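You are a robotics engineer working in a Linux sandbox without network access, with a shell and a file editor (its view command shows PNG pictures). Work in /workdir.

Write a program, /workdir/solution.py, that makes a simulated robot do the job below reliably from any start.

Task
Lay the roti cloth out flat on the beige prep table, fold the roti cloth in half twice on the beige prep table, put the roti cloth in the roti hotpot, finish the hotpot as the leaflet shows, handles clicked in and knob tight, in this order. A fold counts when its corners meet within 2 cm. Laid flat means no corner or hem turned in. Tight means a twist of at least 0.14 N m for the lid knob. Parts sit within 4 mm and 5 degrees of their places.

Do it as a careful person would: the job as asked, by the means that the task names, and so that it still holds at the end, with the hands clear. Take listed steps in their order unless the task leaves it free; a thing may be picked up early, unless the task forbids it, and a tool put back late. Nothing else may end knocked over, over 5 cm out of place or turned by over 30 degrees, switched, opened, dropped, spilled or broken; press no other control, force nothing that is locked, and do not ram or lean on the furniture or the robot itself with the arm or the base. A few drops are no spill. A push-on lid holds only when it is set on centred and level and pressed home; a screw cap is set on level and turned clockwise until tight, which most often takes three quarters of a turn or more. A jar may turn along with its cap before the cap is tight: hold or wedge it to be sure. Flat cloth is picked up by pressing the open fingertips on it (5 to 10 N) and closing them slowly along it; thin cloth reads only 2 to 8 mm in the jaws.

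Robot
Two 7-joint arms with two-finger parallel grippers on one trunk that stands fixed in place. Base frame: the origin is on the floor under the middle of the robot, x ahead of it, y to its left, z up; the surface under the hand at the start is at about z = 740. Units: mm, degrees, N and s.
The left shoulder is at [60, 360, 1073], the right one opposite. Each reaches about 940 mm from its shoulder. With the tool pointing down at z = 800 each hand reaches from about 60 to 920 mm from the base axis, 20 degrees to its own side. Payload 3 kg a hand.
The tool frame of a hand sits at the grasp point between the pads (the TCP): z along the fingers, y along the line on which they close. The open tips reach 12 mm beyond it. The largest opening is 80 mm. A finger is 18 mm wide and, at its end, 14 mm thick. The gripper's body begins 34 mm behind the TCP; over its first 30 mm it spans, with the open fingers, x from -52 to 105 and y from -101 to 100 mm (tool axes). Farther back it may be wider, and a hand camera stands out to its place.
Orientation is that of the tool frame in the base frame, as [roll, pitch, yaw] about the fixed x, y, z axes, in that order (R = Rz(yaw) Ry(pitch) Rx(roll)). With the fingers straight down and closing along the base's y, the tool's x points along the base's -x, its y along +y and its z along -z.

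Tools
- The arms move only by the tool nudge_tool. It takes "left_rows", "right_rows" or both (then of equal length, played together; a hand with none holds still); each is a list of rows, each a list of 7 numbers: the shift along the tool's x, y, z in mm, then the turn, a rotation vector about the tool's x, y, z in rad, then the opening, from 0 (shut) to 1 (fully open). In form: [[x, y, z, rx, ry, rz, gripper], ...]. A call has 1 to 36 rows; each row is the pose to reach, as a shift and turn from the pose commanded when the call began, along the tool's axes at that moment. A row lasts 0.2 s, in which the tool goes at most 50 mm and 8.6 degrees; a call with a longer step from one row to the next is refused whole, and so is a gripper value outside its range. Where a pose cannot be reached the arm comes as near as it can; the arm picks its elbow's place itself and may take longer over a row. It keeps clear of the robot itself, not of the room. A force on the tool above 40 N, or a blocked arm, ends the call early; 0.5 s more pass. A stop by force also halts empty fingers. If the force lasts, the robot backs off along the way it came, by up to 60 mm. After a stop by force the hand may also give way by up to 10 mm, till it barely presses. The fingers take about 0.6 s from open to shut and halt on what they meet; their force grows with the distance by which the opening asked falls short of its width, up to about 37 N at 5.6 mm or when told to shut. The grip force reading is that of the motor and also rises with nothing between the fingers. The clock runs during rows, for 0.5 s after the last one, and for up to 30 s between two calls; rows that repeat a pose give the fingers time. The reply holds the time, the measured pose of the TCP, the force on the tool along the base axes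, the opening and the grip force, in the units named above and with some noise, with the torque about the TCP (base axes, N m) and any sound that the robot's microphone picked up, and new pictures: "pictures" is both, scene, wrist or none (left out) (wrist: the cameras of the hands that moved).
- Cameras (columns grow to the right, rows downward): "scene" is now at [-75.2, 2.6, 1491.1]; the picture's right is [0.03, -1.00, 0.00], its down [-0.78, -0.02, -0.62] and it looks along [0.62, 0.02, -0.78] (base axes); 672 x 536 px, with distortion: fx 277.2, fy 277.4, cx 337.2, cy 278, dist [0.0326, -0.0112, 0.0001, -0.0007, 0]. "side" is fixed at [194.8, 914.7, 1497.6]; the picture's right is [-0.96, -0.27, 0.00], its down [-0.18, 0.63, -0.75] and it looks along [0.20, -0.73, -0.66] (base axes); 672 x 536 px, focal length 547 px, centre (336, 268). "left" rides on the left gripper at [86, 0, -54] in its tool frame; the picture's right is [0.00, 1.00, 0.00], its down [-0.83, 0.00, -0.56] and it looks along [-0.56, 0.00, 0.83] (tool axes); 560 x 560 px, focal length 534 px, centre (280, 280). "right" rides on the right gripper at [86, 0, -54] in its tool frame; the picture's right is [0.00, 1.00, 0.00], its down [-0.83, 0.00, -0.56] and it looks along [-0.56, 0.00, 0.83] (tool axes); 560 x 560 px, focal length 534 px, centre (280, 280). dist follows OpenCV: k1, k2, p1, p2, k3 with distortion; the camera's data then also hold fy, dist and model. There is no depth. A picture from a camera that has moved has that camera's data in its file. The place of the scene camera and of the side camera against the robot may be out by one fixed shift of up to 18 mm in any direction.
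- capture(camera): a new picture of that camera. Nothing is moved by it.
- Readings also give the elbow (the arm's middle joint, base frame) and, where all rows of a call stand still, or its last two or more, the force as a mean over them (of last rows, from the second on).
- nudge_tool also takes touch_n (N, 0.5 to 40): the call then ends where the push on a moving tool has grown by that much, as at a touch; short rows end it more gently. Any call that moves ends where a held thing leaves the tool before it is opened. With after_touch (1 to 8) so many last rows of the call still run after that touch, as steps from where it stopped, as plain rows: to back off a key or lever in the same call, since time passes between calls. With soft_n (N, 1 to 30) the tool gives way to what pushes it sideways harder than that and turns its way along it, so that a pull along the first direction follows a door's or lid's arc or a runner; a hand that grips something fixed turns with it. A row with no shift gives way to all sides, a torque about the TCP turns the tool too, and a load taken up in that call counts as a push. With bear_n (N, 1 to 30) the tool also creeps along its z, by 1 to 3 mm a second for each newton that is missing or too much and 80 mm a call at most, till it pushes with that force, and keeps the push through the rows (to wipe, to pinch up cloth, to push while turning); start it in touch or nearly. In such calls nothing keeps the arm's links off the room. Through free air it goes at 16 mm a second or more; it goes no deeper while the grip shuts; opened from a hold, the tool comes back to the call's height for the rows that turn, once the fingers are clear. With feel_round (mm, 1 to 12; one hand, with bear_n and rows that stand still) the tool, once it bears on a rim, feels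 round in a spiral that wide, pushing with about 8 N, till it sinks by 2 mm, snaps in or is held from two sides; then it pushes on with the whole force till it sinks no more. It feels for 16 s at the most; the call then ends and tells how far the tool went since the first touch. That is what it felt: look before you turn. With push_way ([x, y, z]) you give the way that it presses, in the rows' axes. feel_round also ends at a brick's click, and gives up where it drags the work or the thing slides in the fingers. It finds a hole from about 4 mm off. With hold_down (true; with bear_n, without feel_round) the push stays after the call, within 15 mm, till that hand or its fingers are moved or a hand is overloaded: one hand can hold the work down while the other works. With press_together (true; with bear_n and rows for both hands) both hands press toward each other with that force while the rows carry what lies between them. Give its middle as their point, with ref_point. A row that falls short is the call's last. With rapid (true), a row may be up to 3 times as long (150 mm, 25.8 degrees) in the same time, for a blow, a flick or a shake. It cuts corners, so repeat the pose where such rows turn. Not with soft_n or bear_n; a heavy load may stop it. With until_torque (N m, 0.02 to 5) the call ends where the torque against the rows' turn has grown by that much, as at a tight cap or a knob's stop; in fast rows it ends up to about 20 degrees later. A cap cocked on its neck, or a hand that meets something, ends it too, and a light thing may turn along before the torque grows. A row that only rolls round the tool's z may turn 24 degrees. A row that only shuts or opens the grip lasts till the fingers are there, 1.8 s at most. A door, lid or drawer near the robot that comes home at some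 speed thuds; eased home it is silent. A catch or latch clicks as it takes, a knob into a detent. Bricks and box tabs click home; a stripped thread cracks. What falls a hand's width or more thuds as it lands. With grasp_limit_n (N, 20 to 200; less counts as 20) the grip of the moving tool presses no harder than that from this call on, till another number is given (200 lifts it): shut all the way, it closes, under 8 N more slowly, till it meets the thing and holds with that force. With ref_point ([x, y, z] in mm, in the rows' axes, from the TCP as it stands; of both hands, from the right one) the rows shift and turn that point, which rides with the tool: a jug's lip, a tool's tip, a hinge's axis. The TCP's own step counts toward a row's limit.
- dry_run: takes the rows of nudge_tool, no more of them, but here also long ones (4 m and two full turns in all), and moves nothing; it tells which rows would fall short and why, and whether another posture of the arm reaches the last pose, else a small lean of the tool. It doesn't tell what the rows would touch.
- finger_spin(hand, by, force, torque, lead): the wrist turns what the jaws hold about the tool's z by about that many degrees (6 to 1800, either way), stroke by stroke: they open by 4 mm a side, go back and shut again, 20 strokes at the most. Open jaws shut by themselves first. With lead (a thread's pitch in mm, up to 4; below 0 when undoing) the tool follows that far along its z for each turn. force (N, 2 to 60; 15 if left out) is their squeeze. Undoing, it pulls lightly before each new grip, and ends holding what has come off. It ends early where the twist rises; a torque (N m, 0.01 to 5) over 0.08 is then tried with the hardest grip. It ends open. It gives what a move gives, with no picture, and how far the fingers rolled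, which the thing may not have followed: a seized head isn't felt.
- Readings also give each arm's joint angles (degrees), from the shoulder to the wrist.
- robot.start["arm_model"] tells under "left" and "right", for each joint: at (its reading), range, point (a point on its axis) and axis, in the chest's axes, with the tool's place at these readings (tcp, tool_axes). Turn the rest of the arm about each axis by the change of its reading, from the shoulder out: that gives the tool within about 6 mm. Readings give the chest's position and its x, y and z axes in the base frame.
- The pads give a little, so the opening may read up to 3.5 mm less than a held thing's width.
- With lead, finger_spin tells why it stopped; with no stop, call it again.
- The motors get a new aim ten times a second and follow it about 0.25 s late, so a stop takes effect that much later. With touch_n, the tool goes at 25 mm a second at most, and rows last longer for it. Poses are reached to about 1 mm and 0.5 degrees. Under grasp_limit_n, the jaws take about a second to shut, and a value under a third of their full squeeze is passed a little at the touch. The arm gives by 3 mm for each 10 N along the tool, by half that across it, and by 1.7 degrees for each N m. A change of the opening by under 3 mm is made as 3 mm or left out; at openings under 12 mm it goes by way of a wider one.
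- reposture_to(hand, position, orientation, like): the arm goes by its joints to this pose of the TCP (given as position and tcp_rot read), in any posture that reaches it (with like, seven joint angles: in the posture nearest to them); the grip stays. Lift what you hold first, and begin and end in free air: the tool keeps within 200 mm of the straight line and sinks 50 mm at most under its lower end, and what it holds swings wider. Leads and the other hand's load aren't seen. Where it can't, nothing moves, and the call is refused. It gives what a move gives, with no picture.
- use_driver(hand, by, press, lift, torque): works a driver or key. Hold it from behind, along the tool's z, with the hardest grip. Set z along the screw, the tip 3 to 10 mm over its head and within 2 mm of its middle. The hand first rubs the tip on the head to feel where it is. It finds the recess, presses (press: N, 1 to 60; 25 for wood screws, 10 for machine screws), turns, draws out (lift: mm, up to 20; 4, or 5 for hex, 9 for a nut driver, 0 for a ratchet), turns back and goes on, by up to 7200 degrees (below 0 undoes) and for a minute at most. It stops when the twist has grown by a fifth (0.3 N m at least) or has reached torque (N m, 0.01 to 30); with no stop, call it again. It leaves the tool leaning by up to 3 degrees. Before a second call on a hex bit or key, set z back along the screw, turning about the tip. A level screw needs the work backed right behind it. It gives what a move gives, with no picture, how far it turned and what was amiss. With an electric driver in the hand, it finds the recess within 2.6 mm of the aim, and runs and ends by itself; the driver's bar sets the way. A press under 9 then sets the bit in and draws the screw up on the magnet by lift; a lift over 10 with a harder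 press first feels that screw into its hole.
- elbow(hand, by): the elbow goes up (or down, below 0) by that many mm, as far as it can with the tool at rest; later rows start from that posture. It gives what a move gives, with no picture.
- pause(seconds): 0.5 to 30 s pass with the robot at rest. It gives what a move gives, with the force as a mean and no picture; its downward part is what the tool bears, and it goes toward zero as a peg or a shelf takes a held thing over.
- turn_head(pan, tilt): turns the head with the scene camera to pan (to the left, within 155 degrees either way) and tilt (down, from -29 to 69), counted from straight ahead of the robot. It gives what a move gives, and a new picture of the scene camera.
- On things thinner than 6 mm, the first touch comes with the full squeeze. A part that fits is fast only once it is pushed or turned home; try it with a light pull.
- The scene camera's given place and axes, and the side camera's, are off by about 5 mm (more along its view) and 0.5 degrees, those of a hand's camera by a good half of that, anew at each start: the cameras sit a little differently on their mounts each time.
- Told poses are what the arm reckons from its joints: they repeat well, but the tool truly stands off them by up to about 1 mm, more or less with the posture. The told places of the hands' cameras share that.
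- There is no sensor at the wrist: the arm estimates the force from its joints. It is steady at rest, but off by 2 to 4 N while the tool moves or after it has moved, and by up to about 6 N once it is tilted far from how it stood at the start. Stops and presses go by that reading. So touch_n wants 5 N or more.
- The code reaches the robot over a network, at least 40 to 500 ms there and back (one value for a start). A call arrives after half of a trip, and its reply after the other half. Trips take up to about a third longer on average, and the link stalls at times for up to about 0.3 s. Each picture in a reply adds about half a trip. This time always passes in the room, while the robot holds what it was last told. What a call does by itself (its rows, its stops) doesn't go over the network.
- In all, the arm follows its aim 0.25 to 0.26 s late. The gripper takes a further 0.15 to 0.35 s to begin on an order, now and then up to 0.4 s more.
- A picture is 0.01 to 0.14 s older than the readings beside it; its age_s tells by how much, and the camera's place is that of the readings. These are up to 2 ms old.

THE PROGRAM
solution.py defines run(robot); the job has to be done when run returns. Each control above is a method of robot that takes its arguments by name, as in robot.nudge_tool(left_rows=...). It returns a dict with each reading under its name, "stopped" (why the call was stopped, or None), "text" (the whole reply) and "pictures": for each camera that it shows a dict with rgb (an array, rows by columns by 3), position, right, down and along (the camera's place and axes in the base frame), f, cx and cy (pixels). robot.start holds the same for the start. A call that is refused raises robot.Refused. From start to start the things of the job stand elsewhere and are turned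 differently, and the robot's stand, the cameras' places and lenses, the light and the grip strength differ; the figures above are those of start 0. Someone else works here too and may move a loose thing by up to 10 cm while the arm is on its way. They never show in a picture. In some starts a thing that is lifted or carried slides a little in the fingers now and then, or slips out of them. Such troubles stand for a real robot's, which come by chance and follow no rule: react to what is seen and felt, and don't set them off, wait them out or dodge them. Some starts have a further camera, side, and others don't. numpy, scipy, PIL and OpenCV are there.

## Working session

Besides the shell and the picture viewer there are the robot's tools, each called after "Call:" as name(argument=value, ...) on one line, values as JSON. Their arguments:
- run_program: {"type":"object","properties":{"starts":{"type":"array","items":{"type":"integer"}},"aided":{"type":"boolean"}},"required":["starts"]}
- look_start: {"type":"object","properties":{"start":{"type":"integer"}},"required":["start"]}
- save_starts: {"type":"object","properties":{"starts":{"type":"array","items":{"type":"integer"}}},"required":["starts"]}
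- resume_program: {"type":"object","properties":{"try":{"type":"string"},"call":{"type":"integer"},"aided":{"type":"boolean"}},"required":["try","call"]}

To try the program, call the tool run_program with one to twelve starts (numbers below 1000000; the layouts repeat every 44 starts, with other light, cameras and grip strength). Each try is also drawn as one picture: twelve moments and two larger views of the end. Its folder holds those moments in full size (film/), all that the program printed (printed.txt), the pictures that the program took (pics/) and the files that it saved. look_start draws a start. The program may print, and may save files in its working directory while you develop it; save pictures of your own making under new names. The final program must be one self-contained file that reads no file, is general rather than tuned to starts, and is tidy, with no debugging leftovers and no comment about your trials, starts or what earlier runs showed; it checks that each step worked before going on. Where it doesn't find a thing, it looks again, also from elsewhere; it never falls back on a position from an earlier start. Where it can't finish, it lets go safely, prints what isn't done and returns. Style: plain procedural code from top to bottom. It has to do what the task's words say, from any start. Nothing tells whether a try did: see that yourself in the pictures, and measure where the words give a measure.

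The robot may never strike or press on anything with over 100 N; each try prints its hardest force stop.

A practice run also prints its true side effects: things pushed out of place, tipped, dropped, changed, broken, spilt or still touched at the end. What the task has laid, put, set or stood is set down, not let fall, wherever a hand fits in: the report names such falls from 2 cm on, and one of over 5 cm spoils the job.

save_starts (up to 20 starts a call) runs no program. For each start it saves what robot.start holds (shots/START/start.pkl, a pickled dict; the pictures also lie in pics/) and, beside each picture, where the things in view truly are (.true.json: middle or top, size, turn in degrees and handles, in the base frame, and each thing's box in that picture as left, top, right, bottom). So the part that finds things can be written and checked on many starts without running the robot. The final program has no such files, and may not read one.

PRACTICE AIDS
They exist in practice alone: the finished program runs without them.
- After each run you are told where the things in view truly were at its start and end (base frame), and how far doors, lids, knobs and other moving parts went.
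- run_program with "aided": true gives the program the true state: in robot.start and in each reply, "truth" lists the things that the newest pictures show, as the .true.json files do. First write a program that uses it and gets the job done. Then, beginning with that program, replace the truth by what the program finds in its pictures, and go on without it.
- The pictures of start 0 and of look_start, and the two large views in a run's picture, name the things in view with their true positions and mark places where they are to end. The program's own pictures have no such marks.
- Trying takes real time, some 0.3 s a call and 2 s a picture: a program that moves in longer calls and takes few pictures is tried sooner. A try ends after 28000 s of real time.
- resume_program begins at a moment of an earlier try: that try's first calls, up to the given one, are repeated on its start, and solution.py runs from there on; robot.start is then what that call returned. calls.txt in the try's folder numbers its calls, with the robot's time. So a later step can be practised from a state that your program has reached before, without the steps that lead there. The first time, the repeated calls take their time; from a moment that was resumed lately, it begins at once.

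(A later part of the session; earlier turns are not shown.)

View /workdir/dev/v.png

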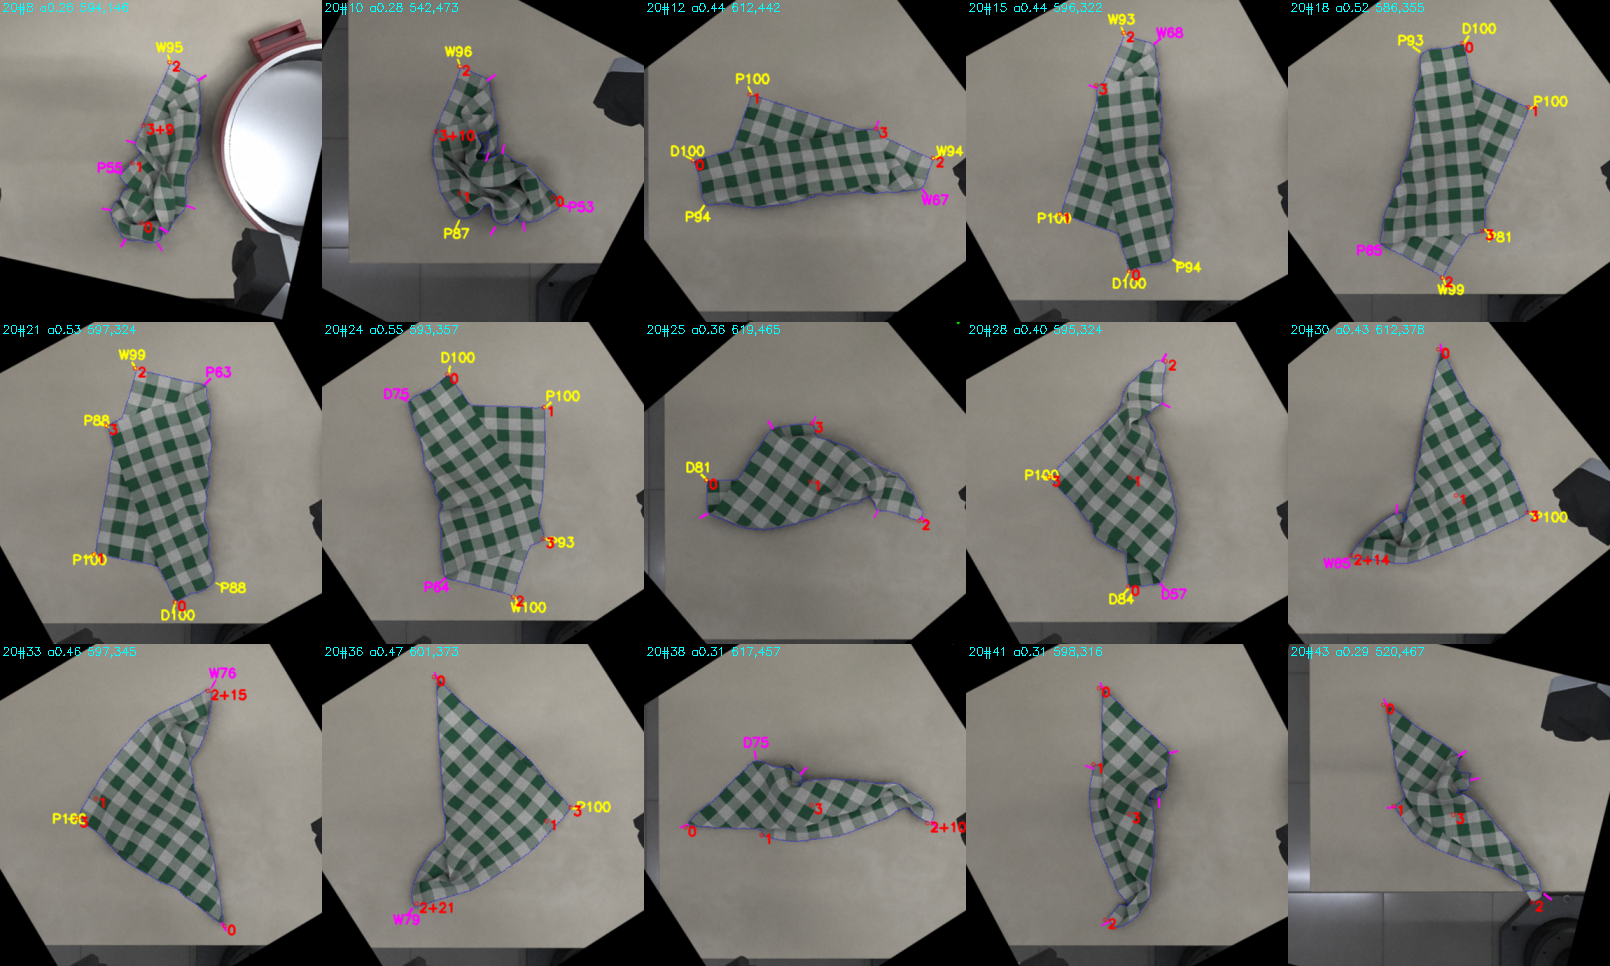

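```bash
cd /workdir; wc -l src/*.py; cat src/head.py src/arm.py
```

```text
  259 src/arm.py
  370 src/cloth.py
   53 src/head.py
   35 src/main.py
  180 src/pot.py
  324 src/see.py
 1221 total
"""Spread the roti cloth, fold it twice, lay it in the hotpot and finish the hotpot.

Lengths are in mm and angles in degrees, in the base frame. A pose is [x, y, z, yaw, tilt, roll]
of the TCP; with the three angles at 0 the fingers point down, close along y and have their camera at -x.
"""
import itertools

import cv2
import numpy as np
from scipy import ndimage, optimize
from scipy.spatial.distance import cdist
from scipy.spatial.transform import Rotation

HANDS = ("left", "right")
SHOULDER = {"left": np.array([60.0, 360.0, 1073.0]), "right": np.array([60.0, -360.0, 1073.0])}
SIDE_OF = {"left": 1, "right": -1}
FINGERS_DOWN = np.diag([-1.0, 1.0, -1.0])
TIP = 12.0
CAMERA_AT = np.array([86.0, 0.0, -54.0])
CAMERA_TILT = 34.2
LOOK_FROM = {"left": 470.0, "right": 360.0}
BODY = np.array([[x, y, -34] for x in (-22, 22) for y in range(-101, 102, 25)]
                + [[-52, y, -48] for y in (-40, 0, 40)]
                + [[x, y, -45] for x in (55, 80, 105) for y in (-22, 22)]
                + [[55 * np.cos(a), 55 * np.sin(a), z] for a in np.arange(8) * np.pi / 4 for z in (-110, -170, -230)])
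PLAN = 640

TABLE = 740.0
SIDE = 275.0
CHECK = SIDE / 16
SCOOP_LEAN, OVERHANG = 58.0, 22.0
SPREADING_MOVES = 30

POT_RADIUS, STEEL_RADIUS, POT_FLOOR, POT_RIM = 132.0, 127.4, 752.0, 810.0
SOCKET_RADIUS, SOCKET_TOP = 149.0, 790.0
HANDLE_HEIGHT, FITTED_HANDLE_TOP, KNOB_HEIGHT, SET_KNOB_TOP = 62.0, 844.0, 29.0, 862.5
STUD_TOP, SEATED_STUD_TOP = 776.0, 839.0
RING_RADIUS, RING_BELOW_STUD = 106.8, 20.0
GRIPS = {"handle": {"below top": 6, "gap": 36, "width": 11.5, "carried at": 885},
         "lid": {"below top": -3, "gap": 25, "width": 5.3, "carried at": 903},
         "knob": {"below top": 5.5, "gap": 54, "width": 35, "carried at": 890}}

now = {}
grip = {}
world = {"tint": {hand: np.zeros(3) for hand in HANDS}, "camera error": {hand: np.zeros(3) for hand in HANDS},
         "leaflet": np.zeros((0, 2)), "pot": {"centre": np.array([550.0, 0.0]), "sockets": 0.0},
         "cloth faces": 0.0, "level in pot": POT_FLOOR + 7, "socket top": SOCKET_TOP}


class GiveUp(Exception):
    pass


# ---------------------------------------------------------------- geometry

def unit(vector):
    return np.asarray(vector, float) / max(np.linalg.norm(vector), 1e-9)


def heading(vector):
    return float(np.degrees(np.arctan2(vector[1], vector[0])))


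def toward(angle):
    return np.array([np.cos(np.radians(angle)), np.sin(np.radians(angle))])


def turned(vector, angle):
    return vector[0] * toward(angle) + vector[1] * toward(angle + 90)


def wrap(angle, period=360.0):
    return (angle + period / 2) % period - period / 2


def axes(pose):
    return Rotation.from_euler("ZYX", pose[3:6], degrees=True).as_matrix() @ FINGERS_DOWN


def bearing(hand, place):
    return heading(np.asarray(place[:2]) - SHOULDER[hand][:2])


def middle_yaw(hand, place):
    """The yaw at which the wrist has as much room to turn one way as the other."""
    return bearing(hand, place) - 45 * SIDE_OF[hand]


def make_pose(hand, place, z, yaw, tilt=0.0, roll=0.0):
    middle = middle_yaw(hand, place)
    return np.array([place[0], place[1], z, middle + wrap(yaw - middle), tilt, roll])


def tip_pose(hand, place, height, yaw, tilt=0.0, roll=0.0):
    """The pose that has the fingertips at this place, so high above the table."""
    pose = make_pose(hand, place, TABLE + height + 7 * abs(np.sin(np.radians(tilt))), yaw, tilt, roll)
    pose[:3] -= TIP * axes(pose)[:, 2]
    return pose


def pose_of(hand):
    matrix = Rotation.from_euler("xyz", now[hand + "_tcp_rot"], degrees=True).as_matrix()
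    place = now[hand + "_position"]
    return make_pose(hand, place, place[2], *Rotation.from_matrix(matrix @ FINGERS_DOWN).as_euler("ZYX", degrees=True))


def shifted(pose, x=0.0, y=0.0, z=0.0, yaw=0.0):
    return pose + np.array([x, y, z, yaw, 0, 0])


def at_least(pose, z):
    return shifted(pose, z=max(z - pose[2], 0))


def stretch_of(hand, pose):
    """How far the wrist is from the shoulder."""
    fingers = axes(pose)[:, 2]
    wrist = pose[:3] - 207 * fingers - SHOULDER[hand]
    along = wrist @ fingers
    return np.hypot(np.linalg.norm(wrist - along * fingers) - 88, along)


def within_reach(hand, pose):
    return 255 < stretch_of(hand, pose) < 698 and abs(pose[3] - middle_yaw(hand, pose)) < 152


def leaning(hand, place, height, yaw):
    """A tip pose, leaned toward the shoulder or away from it as far as the reach calls for."""
    way = toward(bearing(hand, place) - yaw) * np.sign(500 - np.linalg.norm(place - SHOULDER[hand][:2]))
    for lean in range(0, 52, 2):
        pose = tip_pose(hand, place, height, yaw, lean * way[0], -lean * way[1])
        if 272 < stretch_of(hand, pose) < 696:
            break
    return pose


def body_of(pose):
    return pose[:3] + BODY @ axes(pose).T


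def has_room(hand, pose):
    """Whether the arm reaches the pose with its hand clear of the table, the pot and the leaflet."""
    fingers = pose[:3] + np.array([[0, y, TIP] for y in (-45, 0, 45)]) @ axes(pose).T
    body = body_of(pose)
    points = np.vstack([body, fingers])
    radial, lateral = np.abs(turned_all(points[:, :2] - world["pot"]["centre"], -world["pot"]["sockets"])).T
    in_pot = (np.hypot(radial, lateral) < POT_RADIUS + 14) & (points[:, 2] < POT_RIM + 8)
    in_socket = (radial < SOCKET_RADIUS + 26) & (lateral < 48) & (points[:, 2] < world["socket top"] + 8)
    past_foot = points[:, None, 0] - 0.55 * (points[:, None, 2] - TABLE) - world["leaflet"][:, 0]
    in_leaflet = (past_foot > -14) & (np.abs(points[:, None, 1] - world["leaflet"][:, 1]) < 25)
    return within_reach(hand, pose) and body[:, 2].min() > TABLE + 8 and not (in_pot.any() or in_socket.any() or in_leaflet.any())


def turned_all(points, angle):
    return points @ np.array([toward(angle), toward(angle + 90)])


def hands_apart(poses):
    return cdist(body_of(poses["left"]), body_of(poses["right"])).min() > 20


# ---------------------------------------------------------------- moving the arms

def gap_of(hand):
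    return now[hand + "_finger_gap"]


def play(robot, tracks, gaps=None, **options):
    """Play a pose a row for each hand, with a finger gap a row if given. Tells whether nothing stopped it."""
    count = len(next(iter(tracks.values())))
    base = {hand: pose_of(hand) for hand in tracks}
    for first in range(0, count, 36):
        rows = {}
        for hand, track in tracks.items():
            frame, rows[hand + "_rows"] = axes(base[hand]), []
            for index in range(first, min(first + 36, count)):
                grip[hand] = grip[hand] if gaps is None else gaps[index]
                shift = frame.T @ (track[index][:3] - base[hand][:3])
                turn = Rotation.from_matrix(frame.T @ axes(track[index])).as_rotvec()
                rows[hand + "_rows"].append([*map(float, shift), *map(float, turn), float(grip[hand]) / 80])
            base[hand] = track[index]
        now.update(robot.nudge_tool(**rows, **options))
        if now["stopped"]:
            return False
    return True


def move(robot, paths, step=45.0, hold=0, gap=None, **options):
    """Move the hands together through their waypoints. Tells whether they arrived."""
    paths = {hand: np.vstack([pose_of(hand), path]) for hand, path in paths.items()}
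    legs = np.max([np.maximum(np.linalg.norm(np.diff(path[:, :3], axis=0), axis=1) / step,
                              np.abs(np.diff(path[:, 3:], axis=0)).sum(axis=1) / 8.2) for path in paths.values()], axis=0)
    marks = np.concatenate([[0], np.cumsum(np.ceil(legs + 1e-6))])
    ticks = np.concatenate([np.arange(1, marks[-1]), [marks[-1] - 0.25] * int(legs[-1] > 1), [marks[-1]] * (1 + hold)])
    tracks = {hand: np.column_stack([np.interp(ticks, marks, column) for column in path.T]) for hand, path in paths.items()}
    free = play(robot, tracks, None if gap is None else [gap] * len(ticks), **options)
    misses = [pose_of(hand) - path[-1] for hand, path in paths.items()]
    return free and all(np.linalg.norm(miss[:3]) < 12 and np.abs(wrap(miss[3:])).max() < 5 for miss in misses)


def rise(robot, hands, by):
    return move(robot, {hand: [shifted(pose_of(hand), z=by)] for hand in hands})


def repose(robot, hand, pose):
    """Go to a pose by the joints, with the elbow over the line from the shoulder to the hand."""
    swing = -SIDE_OF[hand] * bearing(hand, pose)
    orientation = Rotation.from_matrix(axes(pose)).as_euler("xyz", degrees=True)
    try:
        now.update(robot.reposture_to(hand=hand, position=pose[:3].tolist(), orientation=orientation.tolist(),
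                                      like=[swing, 0, 0, 120, 0, 60, swing + SIDE_OF[hand] * float(pose[3])]))
    except robot.Refused:
        return False
    return True


def go_high(robot, hand, pose, gap=None):
    """Go up clear of the things and on to a pose high over the table, and end with the elbow up."""
    for _ in range(3):
        arrived = move(robot, {hand: [at_least(pose_of(hand), 890), pose]}, gap=gap)
        joints = now[hand + "_joint angles"]
        if arrived and abs(joints[2]) < 50 and abs(joints[4]) < 90:
            return True
        if pose_of(hand)[2] > 870 and repose(robot, hand, pose) or arrived:
            return True
    return False


def park(robot, hand):
    go_high(robot, hand, make_pose(hand, [400, 560 * SIDE_OF[hand]], 1020, -90 * SIDE_OF[hand]))


def descend(robot, poses, gap):
    """Bring the hands down on these poses from straight above."""
    above = {hand: [at_least(pose_of(hand), 800), at_least(pose, min(pose_of(hand)[2], 885)), shifted(pose, z=10)]
             for hand, pose in poses.items()}
    return move(robot, above, gap=gap) and move(robot, {hand: [pose] for hand, pose in poses.items()})


def set_gap(robot, hand, gap):
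    play(robot, {hand: [pose_of(hand)] * 2}, [gap] * 2)
    return gap_of(hand)


# ---------------------------------------------------------------- looking

def glance(robot, hand, aim):
    """A picture from where the hand is, with the camera's error of mounting and its colour cast taken out."""
    now.update(robot.capture(camera=hand))
    picture, error = now["pictures"][hand], world["camera error"][hand]
    view = {name: np.array(picture[name], float) for name in ("position", "right", "down", "along", "f", "cx", "cy")}
    view.update(aim=aim, yaw=pose_of(hand)[3], planes=colour_planes(picture["rgb"]))
    view["position"] -= [*turned(error, view["yaw"]), error[2]]
    view["planes"] -= world["tint"][hand]
    view["clear"] = np.ones(view["planes"].shape[:2], np.uint8)
    for finger in (-1, 1):
        column = int(view["cx"] + finger * (2.6 * gap_of(hand) + 35))
        cv2.rectangle(view["clear"], (column - 80, 412), (column + 80, 560), 0, -1)
    return view


def look(robot, hand, place, z, turn=None):
    """A picture straight down on a place at the level z."""
    if turn is None:
        turn = np.interp(np.linalg.norm(place - SHOULDER[hand][:2]), [350, 620], [85, 175])
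    pose = make_pose(hand, place, z + LOOK_FROM[hand], bearing(hand, place) - turn * SIDE_OF[hand], CAMERA_TILT)
    pose[:3] -= axes(pose) @ CAMERA_AT
    go_high(robot, hand, pose, gap=80 if grip[hand] else 0)
    return glance(robot, hand, place)


def measure_tint(robot, hand, place):
    world["tint"][hand] += table_tint(look(robot, hand, np.asarray(place, float), TABLE + 30)["planes"])


def locate(robot, hand, name, finder, likely, z, within=12.0):
    """Find a thing and look straight down on it. The search begins at the likely place and spreads over the table."""
    grid = [np.array([x, y]) for x in (400.0, 620.0) for y in SIDE_OF[hand] * np.arange(-100.0, 750, 200)]
    for place in [np.asarray(likely, float)] + sorted(grid, key=lambda spot: np.linalg.norm(spot - likely)):
        for _ in range(4):
            found = finder(look(robot, hand, place, z))
            if found is None:
                break
            if np.linalg.norm(found["centre"] - place) < (within if found.get("whole", True) else 20):
                return found
            place = found["centre"]
        else:
            return found
    raise GiveUp(f"the {name} is not to be seen")


def calibrate(robot, hand, finder, place, z):
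    """Find how far the camera sits off sideways, from one thing seen with the hand turned both ways."""
    for turns in ((-70, 100), (-20, 150)):
        views = [look(robot, hand, place, z, turn) for turn in turns]
        seen = [finder(view) for view in views]
        if all(seen):
            frames = [np.column_stack([toward(view["yaw"]), toward(view["yaw"] + 90)]) for view in views]
            error = np.linalg.solve(frames[0] - frames[1], seen[0]["centre"] - seen[1]["centre"])
            if np.linalg.norm(error) < 15:
                world["camera error"][hand][:2] += error
                return seen[0]["centre"] - frames[0] @ error
    raise GiveUp(f"the {hand} camera can't be checked")


def locate_pot(robot, hand):
    """Find the pot anew; the size of its rim in the picture corrects the camera's height."""
    world["pot"] = locate(robot, hand, "hotpot", find_pot, world["pot"]["centre"], POT_RIM, within=25)
    world["camera error"][hand][2] += LOOK_FROM[hand] * (1 - STEEL_RADIUS / world["pot"]["radius"])
    return world["pot"]
```

```bash
cd /workdir; cat src/cloth.py | head -420
```

```text
# ---------------------------------------------------------------- handling cloth

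def view_cloth(robot, z=TABLE + 2):
    cloth = locate(robot, "left", "roti cloth", lambda view: find_cloth(view, z), world["cloth"], TABLE, within=90)
    world["cloth"] = cloth["centre"]
    return cloth


def pinch_pose(hand, place, yaw, tilts=(0, 6, -6, 12, -12, 18, 24, 30)):
    """The least tilted pose in which the hand has room to pinch at a place, if there is one."""
    poses = (tip_pose(hand, place, 3, yaw, tilt) for tilt in tilts)
    return next((pose for pose in poses if has_room(hand, pose)), None)


def holds_cloth(hand):
    return gap_of(hand) > 0.8


def pinch(robot, poses, gap=46):
    """Press the open fingertips on the cloth and close them slowly along it. Tells whether all hands hold it."""
    for opening in (gap, gap + 10, gap + 20):
        if not descend(robot, poses, opening):
            return False
        gaps = np.concatenate([[opening] * 3, np.arange(opening - 5.5, 0, -5.5), [0] * 4])
        # Rows that only shut the grip would each wait for the fingers, so the hand stirs a little.
        stirs = 0.3 * (-1.0) ** np.arange(len(gaps)) * (np.diff(gaps, prepend=opening) < 0)
        play(robot, {hand: [shifted(pose_of(hand), *stir * toward(pose[3])) for stir in stirs]
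                     for hand, pose in poses.items()}, gaps, bear_n=8)
        poses = {hand: pose for hand, pose in poses.items() if not holds_cloth(hand)}
        if not poses:
            return True
        rise(robot, poses, 20)
    return False


def let_cloth_go(robot, hands):
    """Lower the hands to the table, open them and take them away."""
    for hand in hands:
        if holds_cloth(hand) and grip[hand] == 0:
            move(robot, {hand: [shifted(pose_of(hand), z=min(TABLE + 35 - pose_of(hand)[2], 0))]}, step=25)
    move(robot, {hand: [pose_of(hand)] for hand in hands}, hold=2, gap=50)
    rise(robot, hands, 60)
    park(robot, "right")


def over_cloth(robot):
    """Whether the cloth is still where the left hand has come down."""
    place = pose_of("left")[:2]
    plan = plan_of(glance(robot, "left", place), TABLE + 5)
    near = plan["seen"] & (np.hypot(plan["x"] - place[0], plan["y"] - place[1]) < 45)
    return np.mean(plan["green"][near] > 0.05) > 0.3


def slide(robot, stations, gap):
    """Press the left hand's open fingertips on the cloth and take them through these poses. Tells whether it went so."""
    free = descend(robot, {"left": shifted(stations[0], z=8)}, gap) and over_cloth(robot)
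    if free:
        move(robot, {"left": [shifted(stations[0], z=-8)]}, step=8, touch_n=6)
        stations = [shifted(pose, z=pose_of("left")[2] - stations[0][2]) for pose in stations]
        track = stations[:1] * 5
        for start, end in zip(stations, stations[1:]):
            count = int(max(np.linalg.norm(end[:2] - start[:2]) / 20, abs(end[3] - start[3]) / 7.5)) + 1
            track += list(np.linspace(start, end, count + 1)[1:])
        free = play(robot, {"left": track + track[-1:]}, bear_n=8)
        world["cloth faces"] += pose_of("left")[3] - stations[0][3]
    rise(robot, ["left"], 50)
    return free


def shove(robot, at, to, turn=0.0, yaws=(-90, 90, 0, 180, -45, 45, -135, 135), gap=80):
    """Slide the cloth over the table as it lies."""
    for yaw in yaws:
        start = tip_pose("left", at, 5, yaw)
        stations = [start, shifted(start, *(to - at), yaw=turn)]
        if all(has_room("left", pose) for pose in stations):
            world["cloth"] = to + turned(world["cloth"] - at, turn)
            return slide(robot, stations, gap)
    return False


def both_hands(x, y, span, height, yaw):
    return {"right": leaning("right", [x, y], height, yaw), "left": leaning("left", [x, y + span], height, -yaw)}


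def carry_with_both(robot, stations, **options):
    arrived = move(robot, {hand: [station[hand] for station in stations] for hand in HANDS}, **options)
    return arrived and all(holds_cloth(hand) for hand in HANDS)


# ---------------------------------------------------------------- spreading the cloth

def follows(first, second):
    """Whether the checks allow that one hem joins these corners, with the cloth to the left of it."""
    return first["kind"][1] == second["kind"][0] and first["kind"][0] != second["kind"][1]


def flat_corners(cloth):
    """The corners counterclockwise from the near right one, if the cloth lies flat with nothing turned in."""
    corners = [bend for bend in cloth["bends"] if bend["fit"] > 0.7]
    if len(corners) != 4 or not all(map(follows, corners, corners[1:] + corners[:1])):
        return None
    tips = np.array([corner["tip"] for corner in corners])
    if np.linalg.norm(tips - np.roll(tips, 1, axis=0), axis=1).min() < SIDE - 15 or cloth["area"] < 0.94:
        return None
    return np.roll(tips, -tips.sum(axis=1).argmin(), axis=0)


def open_place():
    """Where the spread cloth has room to turn."""
    return np.array([max(world["front"] + 200, 455), world["left edge"] - 205])


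def rough_side(cloth):
    """The middle of the cloth's smooth part, and the heading from there to where most is creased or missing."""
    plan, mask, even = cloth["plan"], cloth["mask"], cloth["even"]
    points = np.dstack([plan["x"], plan["y"]])
    rough = grown(mask, -15) & (even < 0.75)
    middle = points[np.unravel_index(cv2.GaussianBlur(even, (0, 0), 15).argmax(), even.shape)]
    if cloth["area"] > 0.6:
        middle, angle = best_square(cloth)
        rough |= ~mask & (np.abs(turned_all(points - middle, -angle)).max(axis=2) < SIDE / 2 - 2)
    offsets, ways = points[rough] - middle, np.arange(0, 360, 10)
    cosines = np.cos(np.radians(ways)[:, None] - np.arctan2(offsets[:, 1], offsets[:, 0]))
    return middle, ways[(cosines.clip(0) ** 3 @ np.linalg.norm(offsets, axis=1)).argmax()]


def choose_stroke(cloth, strokes, idle):
    """Where to press the cloth and which way to draw it out, after so many strokes of which the last few were idle."""
    middle, way = rough_side(cloth)
    points = np.column_stack([cloth["plan"]["x"][cloth["mask"]], cloth["plan"]["y"][cloth["mask"]]])
    spreads, ways = np.linalg.eigh(np.cov(points.T))
    pleated = spreads[0] < 0.8 * spreads[1]
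    if strokes == 0 and cloth["area"] < 0.6 or not pleated and idle < 2:
        return middle - 30 * (cloth["area"] > 0.6) * toward(way), way
    across = heading(ways[:, 0])
    way = -90 + 50 * (idle // 2) if idle else way
    way = way + wrap(across - way, 180) if pleated and idle < 4 else way
    depths = points @ toward(way)
    return points[depths < depths.min() + 70].mean(axis=0), way


def pressing_places(cloth, near, yaws):
    """Places, finger gaps and yaws, the best first, at which both fingertips stand on smooth cloth."""
    plan, depth = cloth["plan"], cv2.distanceTransform(cloth["mask"].astype(np.uint8), cv2.DIST_L2, 5)
    places, choices = plan["origin"] + 8 * np.argwhere(depth[::8, ::8] > 20)[:, ::-1], []
    for gap, yaw in itertools.product((80, 52, 28), yaws):
        tips = [places + side * (gap / 2 + 7) * toward(yaw + 90) for side in (-1, 1)]
        smooth, inside = (np.minimum(*(sample(image, plan, tip) for tip in tips)) for image in (cloth["even"], depth))
        merits = np.minimum(smooth, 0.85) + gap / 400 - np.linalg.norm(places - near, axis=1) / 220
        choices += [(merit, place, gap, yaw) for merit, place in zip(merits[inside > 15], places[inside > 15])]
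    return [choice[1:] for choice in sorted(choices, key=lambda choice: -choice[0])]


def iron(robot, cloth, near, way):
    """Press the cloth near a place, slide what lies one way from there over the table's left edge,
    so that it falls open, and draw it back."""
    centre, place, turn = cloth["centre"], open_place(), wrap(90 - way)
    for (pin, gap, _), yaw in itertools.product(pressing_places(cloth, near, [way]), (-90, 90)):
        start = tip_pose("left", pin, 5, yaw - turn)
        stations = [start] + [shifted(start, *(place + turned(pin - centre, angle) - pin), yaw=angle)
                              for angle in np.linspace(0, turn, int(abs(turn) / 14) + 2)]
        length = SIDE * 2 ** 0.5 - ((pin - cloth["outline"]) @ toward(way)).max()
        stations += [shifted(stations[-1], y=y - stations[-1][1]) for y in world["left edge"] - np.array([27] * 4 + [length + 25])]
        if all(has_room("left", pose) for pose in stations):
            world["cloth"] = stations[-1][:2] + [0, length - 195]
            return slide(robot, stations, gap)
    return False


def fetch_heap(robot, cloth):
    """Draw the heap by its smoothest part to where it has room."""
    place = open_place()
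    return any(shove(robot, pin, place + 50 * unit(place - cloth["centre"]), yaws=(yaw, yaw - 180), gap=gap)
               for pin, gap, yaw in pressing_places(cloth, rough_side(cloth)[0], range(0, 180, 30)))


def shake_out(robot, cloth, way):
    """Lift the cloth by what sticks out most in one way, till it hangs open, and lay it down drawn out."""
    tip = cloth["outline"][(cloth["outline"] @ toward(way)).argmax()]
    poses = [pinch_pose("left", tip + inset * unit(cloth["centre"] - tip), yaw)
             for inset in (42, 65, 90) for yaw in way + np.array([180, 0, 135, -135, 45, -45, 90, -90])]
    if np.linalg.norm(cloth["centre"] - world["pot"]["centre"]) < POT_RADIUS:
        poses = [leaning("left", world["pot"]["centre"], POT_FLOOR - TABLE + 7, 0)]
    pose, place = next((pose for pose in poses if pose is not None), None), open_place()
    if pose is not None and pinch(robot, {"left": pose}):
        lay = [tip_pose("left", place + [0, y], height, 0) for y, height in ((130, 360), (130, 300), (60, 160), (-90, 25), (-130, 15))]
        move(robot, {"left": [shifted(pose_of("left"), z=150), lay[0]]}, step=25, hold=5)
        move(robot, {"left": lay[1:]}, step=20)
        world["cloth"] = place
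    let_cloth_go(robot, ["left"])


def spread(robot):
    """Work on the cloth until it lies flat and square on the table, and give its corners."""
    strokes, idle, area, slack = 0, 0, 0.0, 7
    for _ in range(SPREADING_MOVES):
        cloth = view_cloth(robot)
        corners, centre = flat_corners(cloth), cloth["centre"]
        idle = 0 if corners is not None or cloth["area"] > area + 0.15 * (1 - area) else idle + 1
        if corners is not None:
            short, long = sorted(corners[2:] - corners[:2], key=np.linalg.norm)
            if np.linalg.norm(long) - np.linalg.norm(short) < slack:
                return corners
            way, slack = 90 + wrap(heading(short) - 90, 180), slack + 1.5
            iron(robot, cloth, centre - 30 * toward(way), way)
        elif idle > (3 if cloth["area"] < 0.8 else 7) or np.linalg.norm(centre - world["pot"]["centre"]) < POT_RADIUS:
            shake_out(robot, cloth, rough_side(cloth)[1])
            idle, area = 0, 0.0
        elif cloth["area"] > 0.6 or np.linalg.norm(open_place() - centre) < 140 or not fetch_heap(robot, cloth):
            iron(robot, cloth, *choose_stroke(cloth, strokes, idle))
            strokes, area = strokes + 1, cloth["area"]
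    raise GiveUp("the cloth won't lie flat")


# ---------------------------------------------------------------- folding the cloth

def fold_is_true(robot, columns):
    """Check a fold and iron out what it has left turned in. If that doesn't help, open the cloth by its free corner."""
    for strokes_left in (2, 1, 0):
        cloth = view_cloth(robot, TABLE + 6)
        corners_meet = np.linalg.norm(np.subtract(*box_of(cloth)["ends"])) < columns * CHECK + 4
        if corners_meet and lies_true(cloth, columns):
            return True
        if not strokes_left or lies_true(cloth, columns) or cloth["area"] > columns / 32 + 0.06:
            break
        iron(robot, cloth, *choose_stroke(cloth, 1, 0))
    shake_out(robot, cloth, world["cloth faces"] - 45)
    return False


def fold_line_grips(corners):
    right, left = corners[:2].mean(axis=0), corners[2:].mean(axis=0)
    along = heading(left - right)
    grips = {"right": pinch_pose("right", right + 20 * toward(along), along, (0, -5, -10)),
             "left": pinch_pose("left", left - 20 * toward(along), along + 180, (0,))}
    return None if any(pose is None for pose in grips.values()) else grips


def square_up(robot, corners):
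    """Slide the flat cloth as little as lets both hands take it by its middle line."""
    centre, turn = corners.mean(axis=0), wrap(90 - heading(corners[2:].sum(axis=0) - corners[:2].sum(axis=0)))
    places = [np.array([world["front"] + x, world["pot"]["centre"][1] + y]) for x in range(145, 260, 12) for y in range(340, 450, 10)]
    for to in sorted(places, key=lambda place: np.linalg.norm(place - centre)):
        moved = to + turned_all(corners - centre, turn)
        if all(fold_line_grips(moved + margin) for margin in ((5, 5), (0, -8))):
            lead = 60 * unit(to - centre)
            return shove(robot, centre + lead, to + turned(lead, turn), turn)
    return False


def fold_once(robot):
    """Lift the flat cloth by its middle line, so that its halves hang together, and lay it down as a strip."""
    for _ in range(3):
        corners = spread(robot)
        grips = fold_line_grips(corners)
        if grips or not square_up(robot, corners):
            break
    if not grips:
        return False
    span = np.linalg.norm(grips["left"][:2] - grips["right"][:2]) + 1
    x, y = max(world["front"] + 45, 400), world["pot"]["centre"][1] + 262
    hang = [both_hands(x + run, y, span, height, 90) for run, height in ((100, 150), (180, 165))]
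    lay = [both_hands(x + run, y, span, height, 90) for run, height in ((180, 125), (130, 100), (40, 25), (0, 10), (0, 8))]
    laid = (pinch(robot, grips, gap=50) and max(map(gap_of, HANDS)) < 4
            and carry_with_both(robot, [{hand: shifted(pose_of(hand), z=30) for hand in HANDS}] + hang, step=25, hold=4)
            and carry_with_both(robot, lay, step=20))
    let_cloth_go(robot, HANDS)
    world["cloth"], world["cloth faces"] = np.array([x + 50, y + span / 2]), 0.0
    return laid and fold_is_true(robot, 16)


def edge_pose(x, y, height, lean=SCOOP_LEAN):
    """The left hand's fingertips at this place, with the hand leaned out over the table's left edge."""
    return tip_pose("left", [x, y], height, 0, 0, -lean)


def push_over_edge(robot, length, faces):
    """Slide the folded cloth until it faces this way with one end over the table's left edge.
    Gives the middle of its other end and the angle by which it still lies askew."""
    wanted = world["left edge"] + OVERHANG - length
    for _ in range(6):
        box = box_of(view_cloth(robot, TABLE + 5))
        world["cloth faces"] = box["faces"]
        turn, end = wrap(faces - box["faces"] - 30) + 30, min(box["ends"], key=lambda end: end[1])
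        if abs(end[1] - wanted) < 5 and abs(turn) < 3:
            return end, -turn
        if abs(turn) > 30:
            shove(robot, box["centre"], box["centre"], turn, yaws=(-135, -90, -170, 90, 45, 0))
        else:
            to = np.array([np.clip(end[0], world["front"] + 85, 540), wanted + length - 62])
            shove(robot, end + (length - 62) * toward(90 - turn), to, turn, yaws=(-90, 90))
    return None, 0


def scoop(robot, x):
    """Close the left hand round what hangs over the table's left edge, one finger from below. Gives the thickness held."""
    def lower_tip_at(out, height, gap):
        across = toward(SCOOP_LEAN) * gap / 2
        return edge_pose(x, world["left edge"] + out - across[0], height + across[1])

    approach = [edge_pose(x, world["left edge"] + 30, 90, 20), lower_tip_at(55, -36, 80), lower_tip_at(5, -36, 80)]
    closing = [(5, -26, 80), (5, -16, 72), (5, -8, 60), (4, -3, 48), (4, 0, 36), (3, 1, 24), (3, 2, 12)] + [(3, 3, 0)] * 4
    if move(robot, {"left": approach}, gap=80):
        play(robot, {"left": [lower_tip_at(*row) for row in closing]}, [row[2] for row in closing])
    return gap_of("left")


def back_off_edge(robot):
    move(robot, {"left": [pose_of("left")]}, hold=2, gap=30)
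    move(robot, {"left": [shifted(pose_of("left"), y=60), shifted(pose_of("left"), y=60, z=100)]}, step=20)


def fold_again(robot):
    """Take the strip's left end at the table's edge and lay it over onto the right end."""
    for _ in range(3):
        end, skew = push_over_edge(robot, SIDE, faces=0)
        if end is None:
            return False
        off_middle = (SIDE / 4 - 48) * toward(skew)
        start = end + off_middle + SIDE * toward(90 + skew)
        if 1.2 < scoop(robot, start[0]) < 8:
            break
        back_off_edge(robot)
    else:
        return False
    crease = end[1] + SIDE / 2
    radius = world["left edge"] + 3 - crease
    arc = [edge_pose(np.interp(angle, [0, 180], [start[0], end[0] + off_middle[0]]), crease + radius * toward(angle)[0] + angle / 16,
                     0.8 * radius * toward(angle)[1] + angle / 15, np.interp(angle, [30, 130], [SCOOP_LEAN, -23]))
           for angle in range(15, 181, 15)]
    move(robot, {"left": arc[:-2]}, step=25)
    move(robot, {"left": arc[-2:]}, step=10)
    move(robot, {"left": [pose_of("left")]}, hold=3, gap=20)
    move(robot, {"left": [shifted(pose_of("left"), y=-35, z=8), shifted(pose_of("left"), y=-50, z=60)]}, step=15)
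    world["cloth"] = end + [0, SIDE / 4]
    return fold_is_true(robot, 8)


def stow(robot):
    """Take the folded cloth by its open edges at the table's edge and lay it on the floor of the pot."""
    centre = locate_pot(robot, "left")["centre"]
    for _ in range(3):
        end, skew = push_over_edge(robot, SIDE / 2 - 4, faces=180)
        if end is None:
            return False
        if 2.6 < scoop(robot, end[0] - 14 - SIDE / 2 * toward(skew)[1]) < 10:
            break
        back_off_edge(robot)
    else:
        return False
    x, edge = pose_of("left")[0], world["left edge"]
    move(robot, {"left": [edge_pose(x, edge - 10, 50), edge_pose(x, edge - 60, 130, 20), edge_pose(x, edge - 120, 200, 0)]}, step=20, hold=2)
    move(robot, {"left": [leaning("left", centre + [-14, -80], 215, 0)]}, step=30, hold=3)
    pot = find_pot(glance(robot, "left", centre))
    if pot is not None and np.linalg.norm(pot["centre"] - centre) > 12:
        world["pot"], centre = pot, pot["centre"]
    lay = [leaning("left", centre + [-14, y], height, 0) for y, height in ((-80, 215), (-80, 130), (-52, 108), (2, 60), (27, 30))]
    move(robot, {"left": lay}, step=15, hold=2)
    move(robot, {"left": [pose_of("left")]}, hold=3, gap=20)
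    move(robot, {"left": [shifted(pose_of("left"), y=42), shifted(pose_of("left"), y=42, z=90)]}, step=12)
    world["cloth"] = centre
    cloth = view_cloth(robot, POT_FLOOR + 7)
    return np.linalg.norm(cloth["centre"] - centre) < 45 and lies_true(cloth, 8)


def fold_and_stow(robot):
    for _ in range(4):
        if fold_once(robot) and fold_again(robot) and stow(robot):
            return park(robot, "left")
    raise GiveUp("the folds don't come out true")
```

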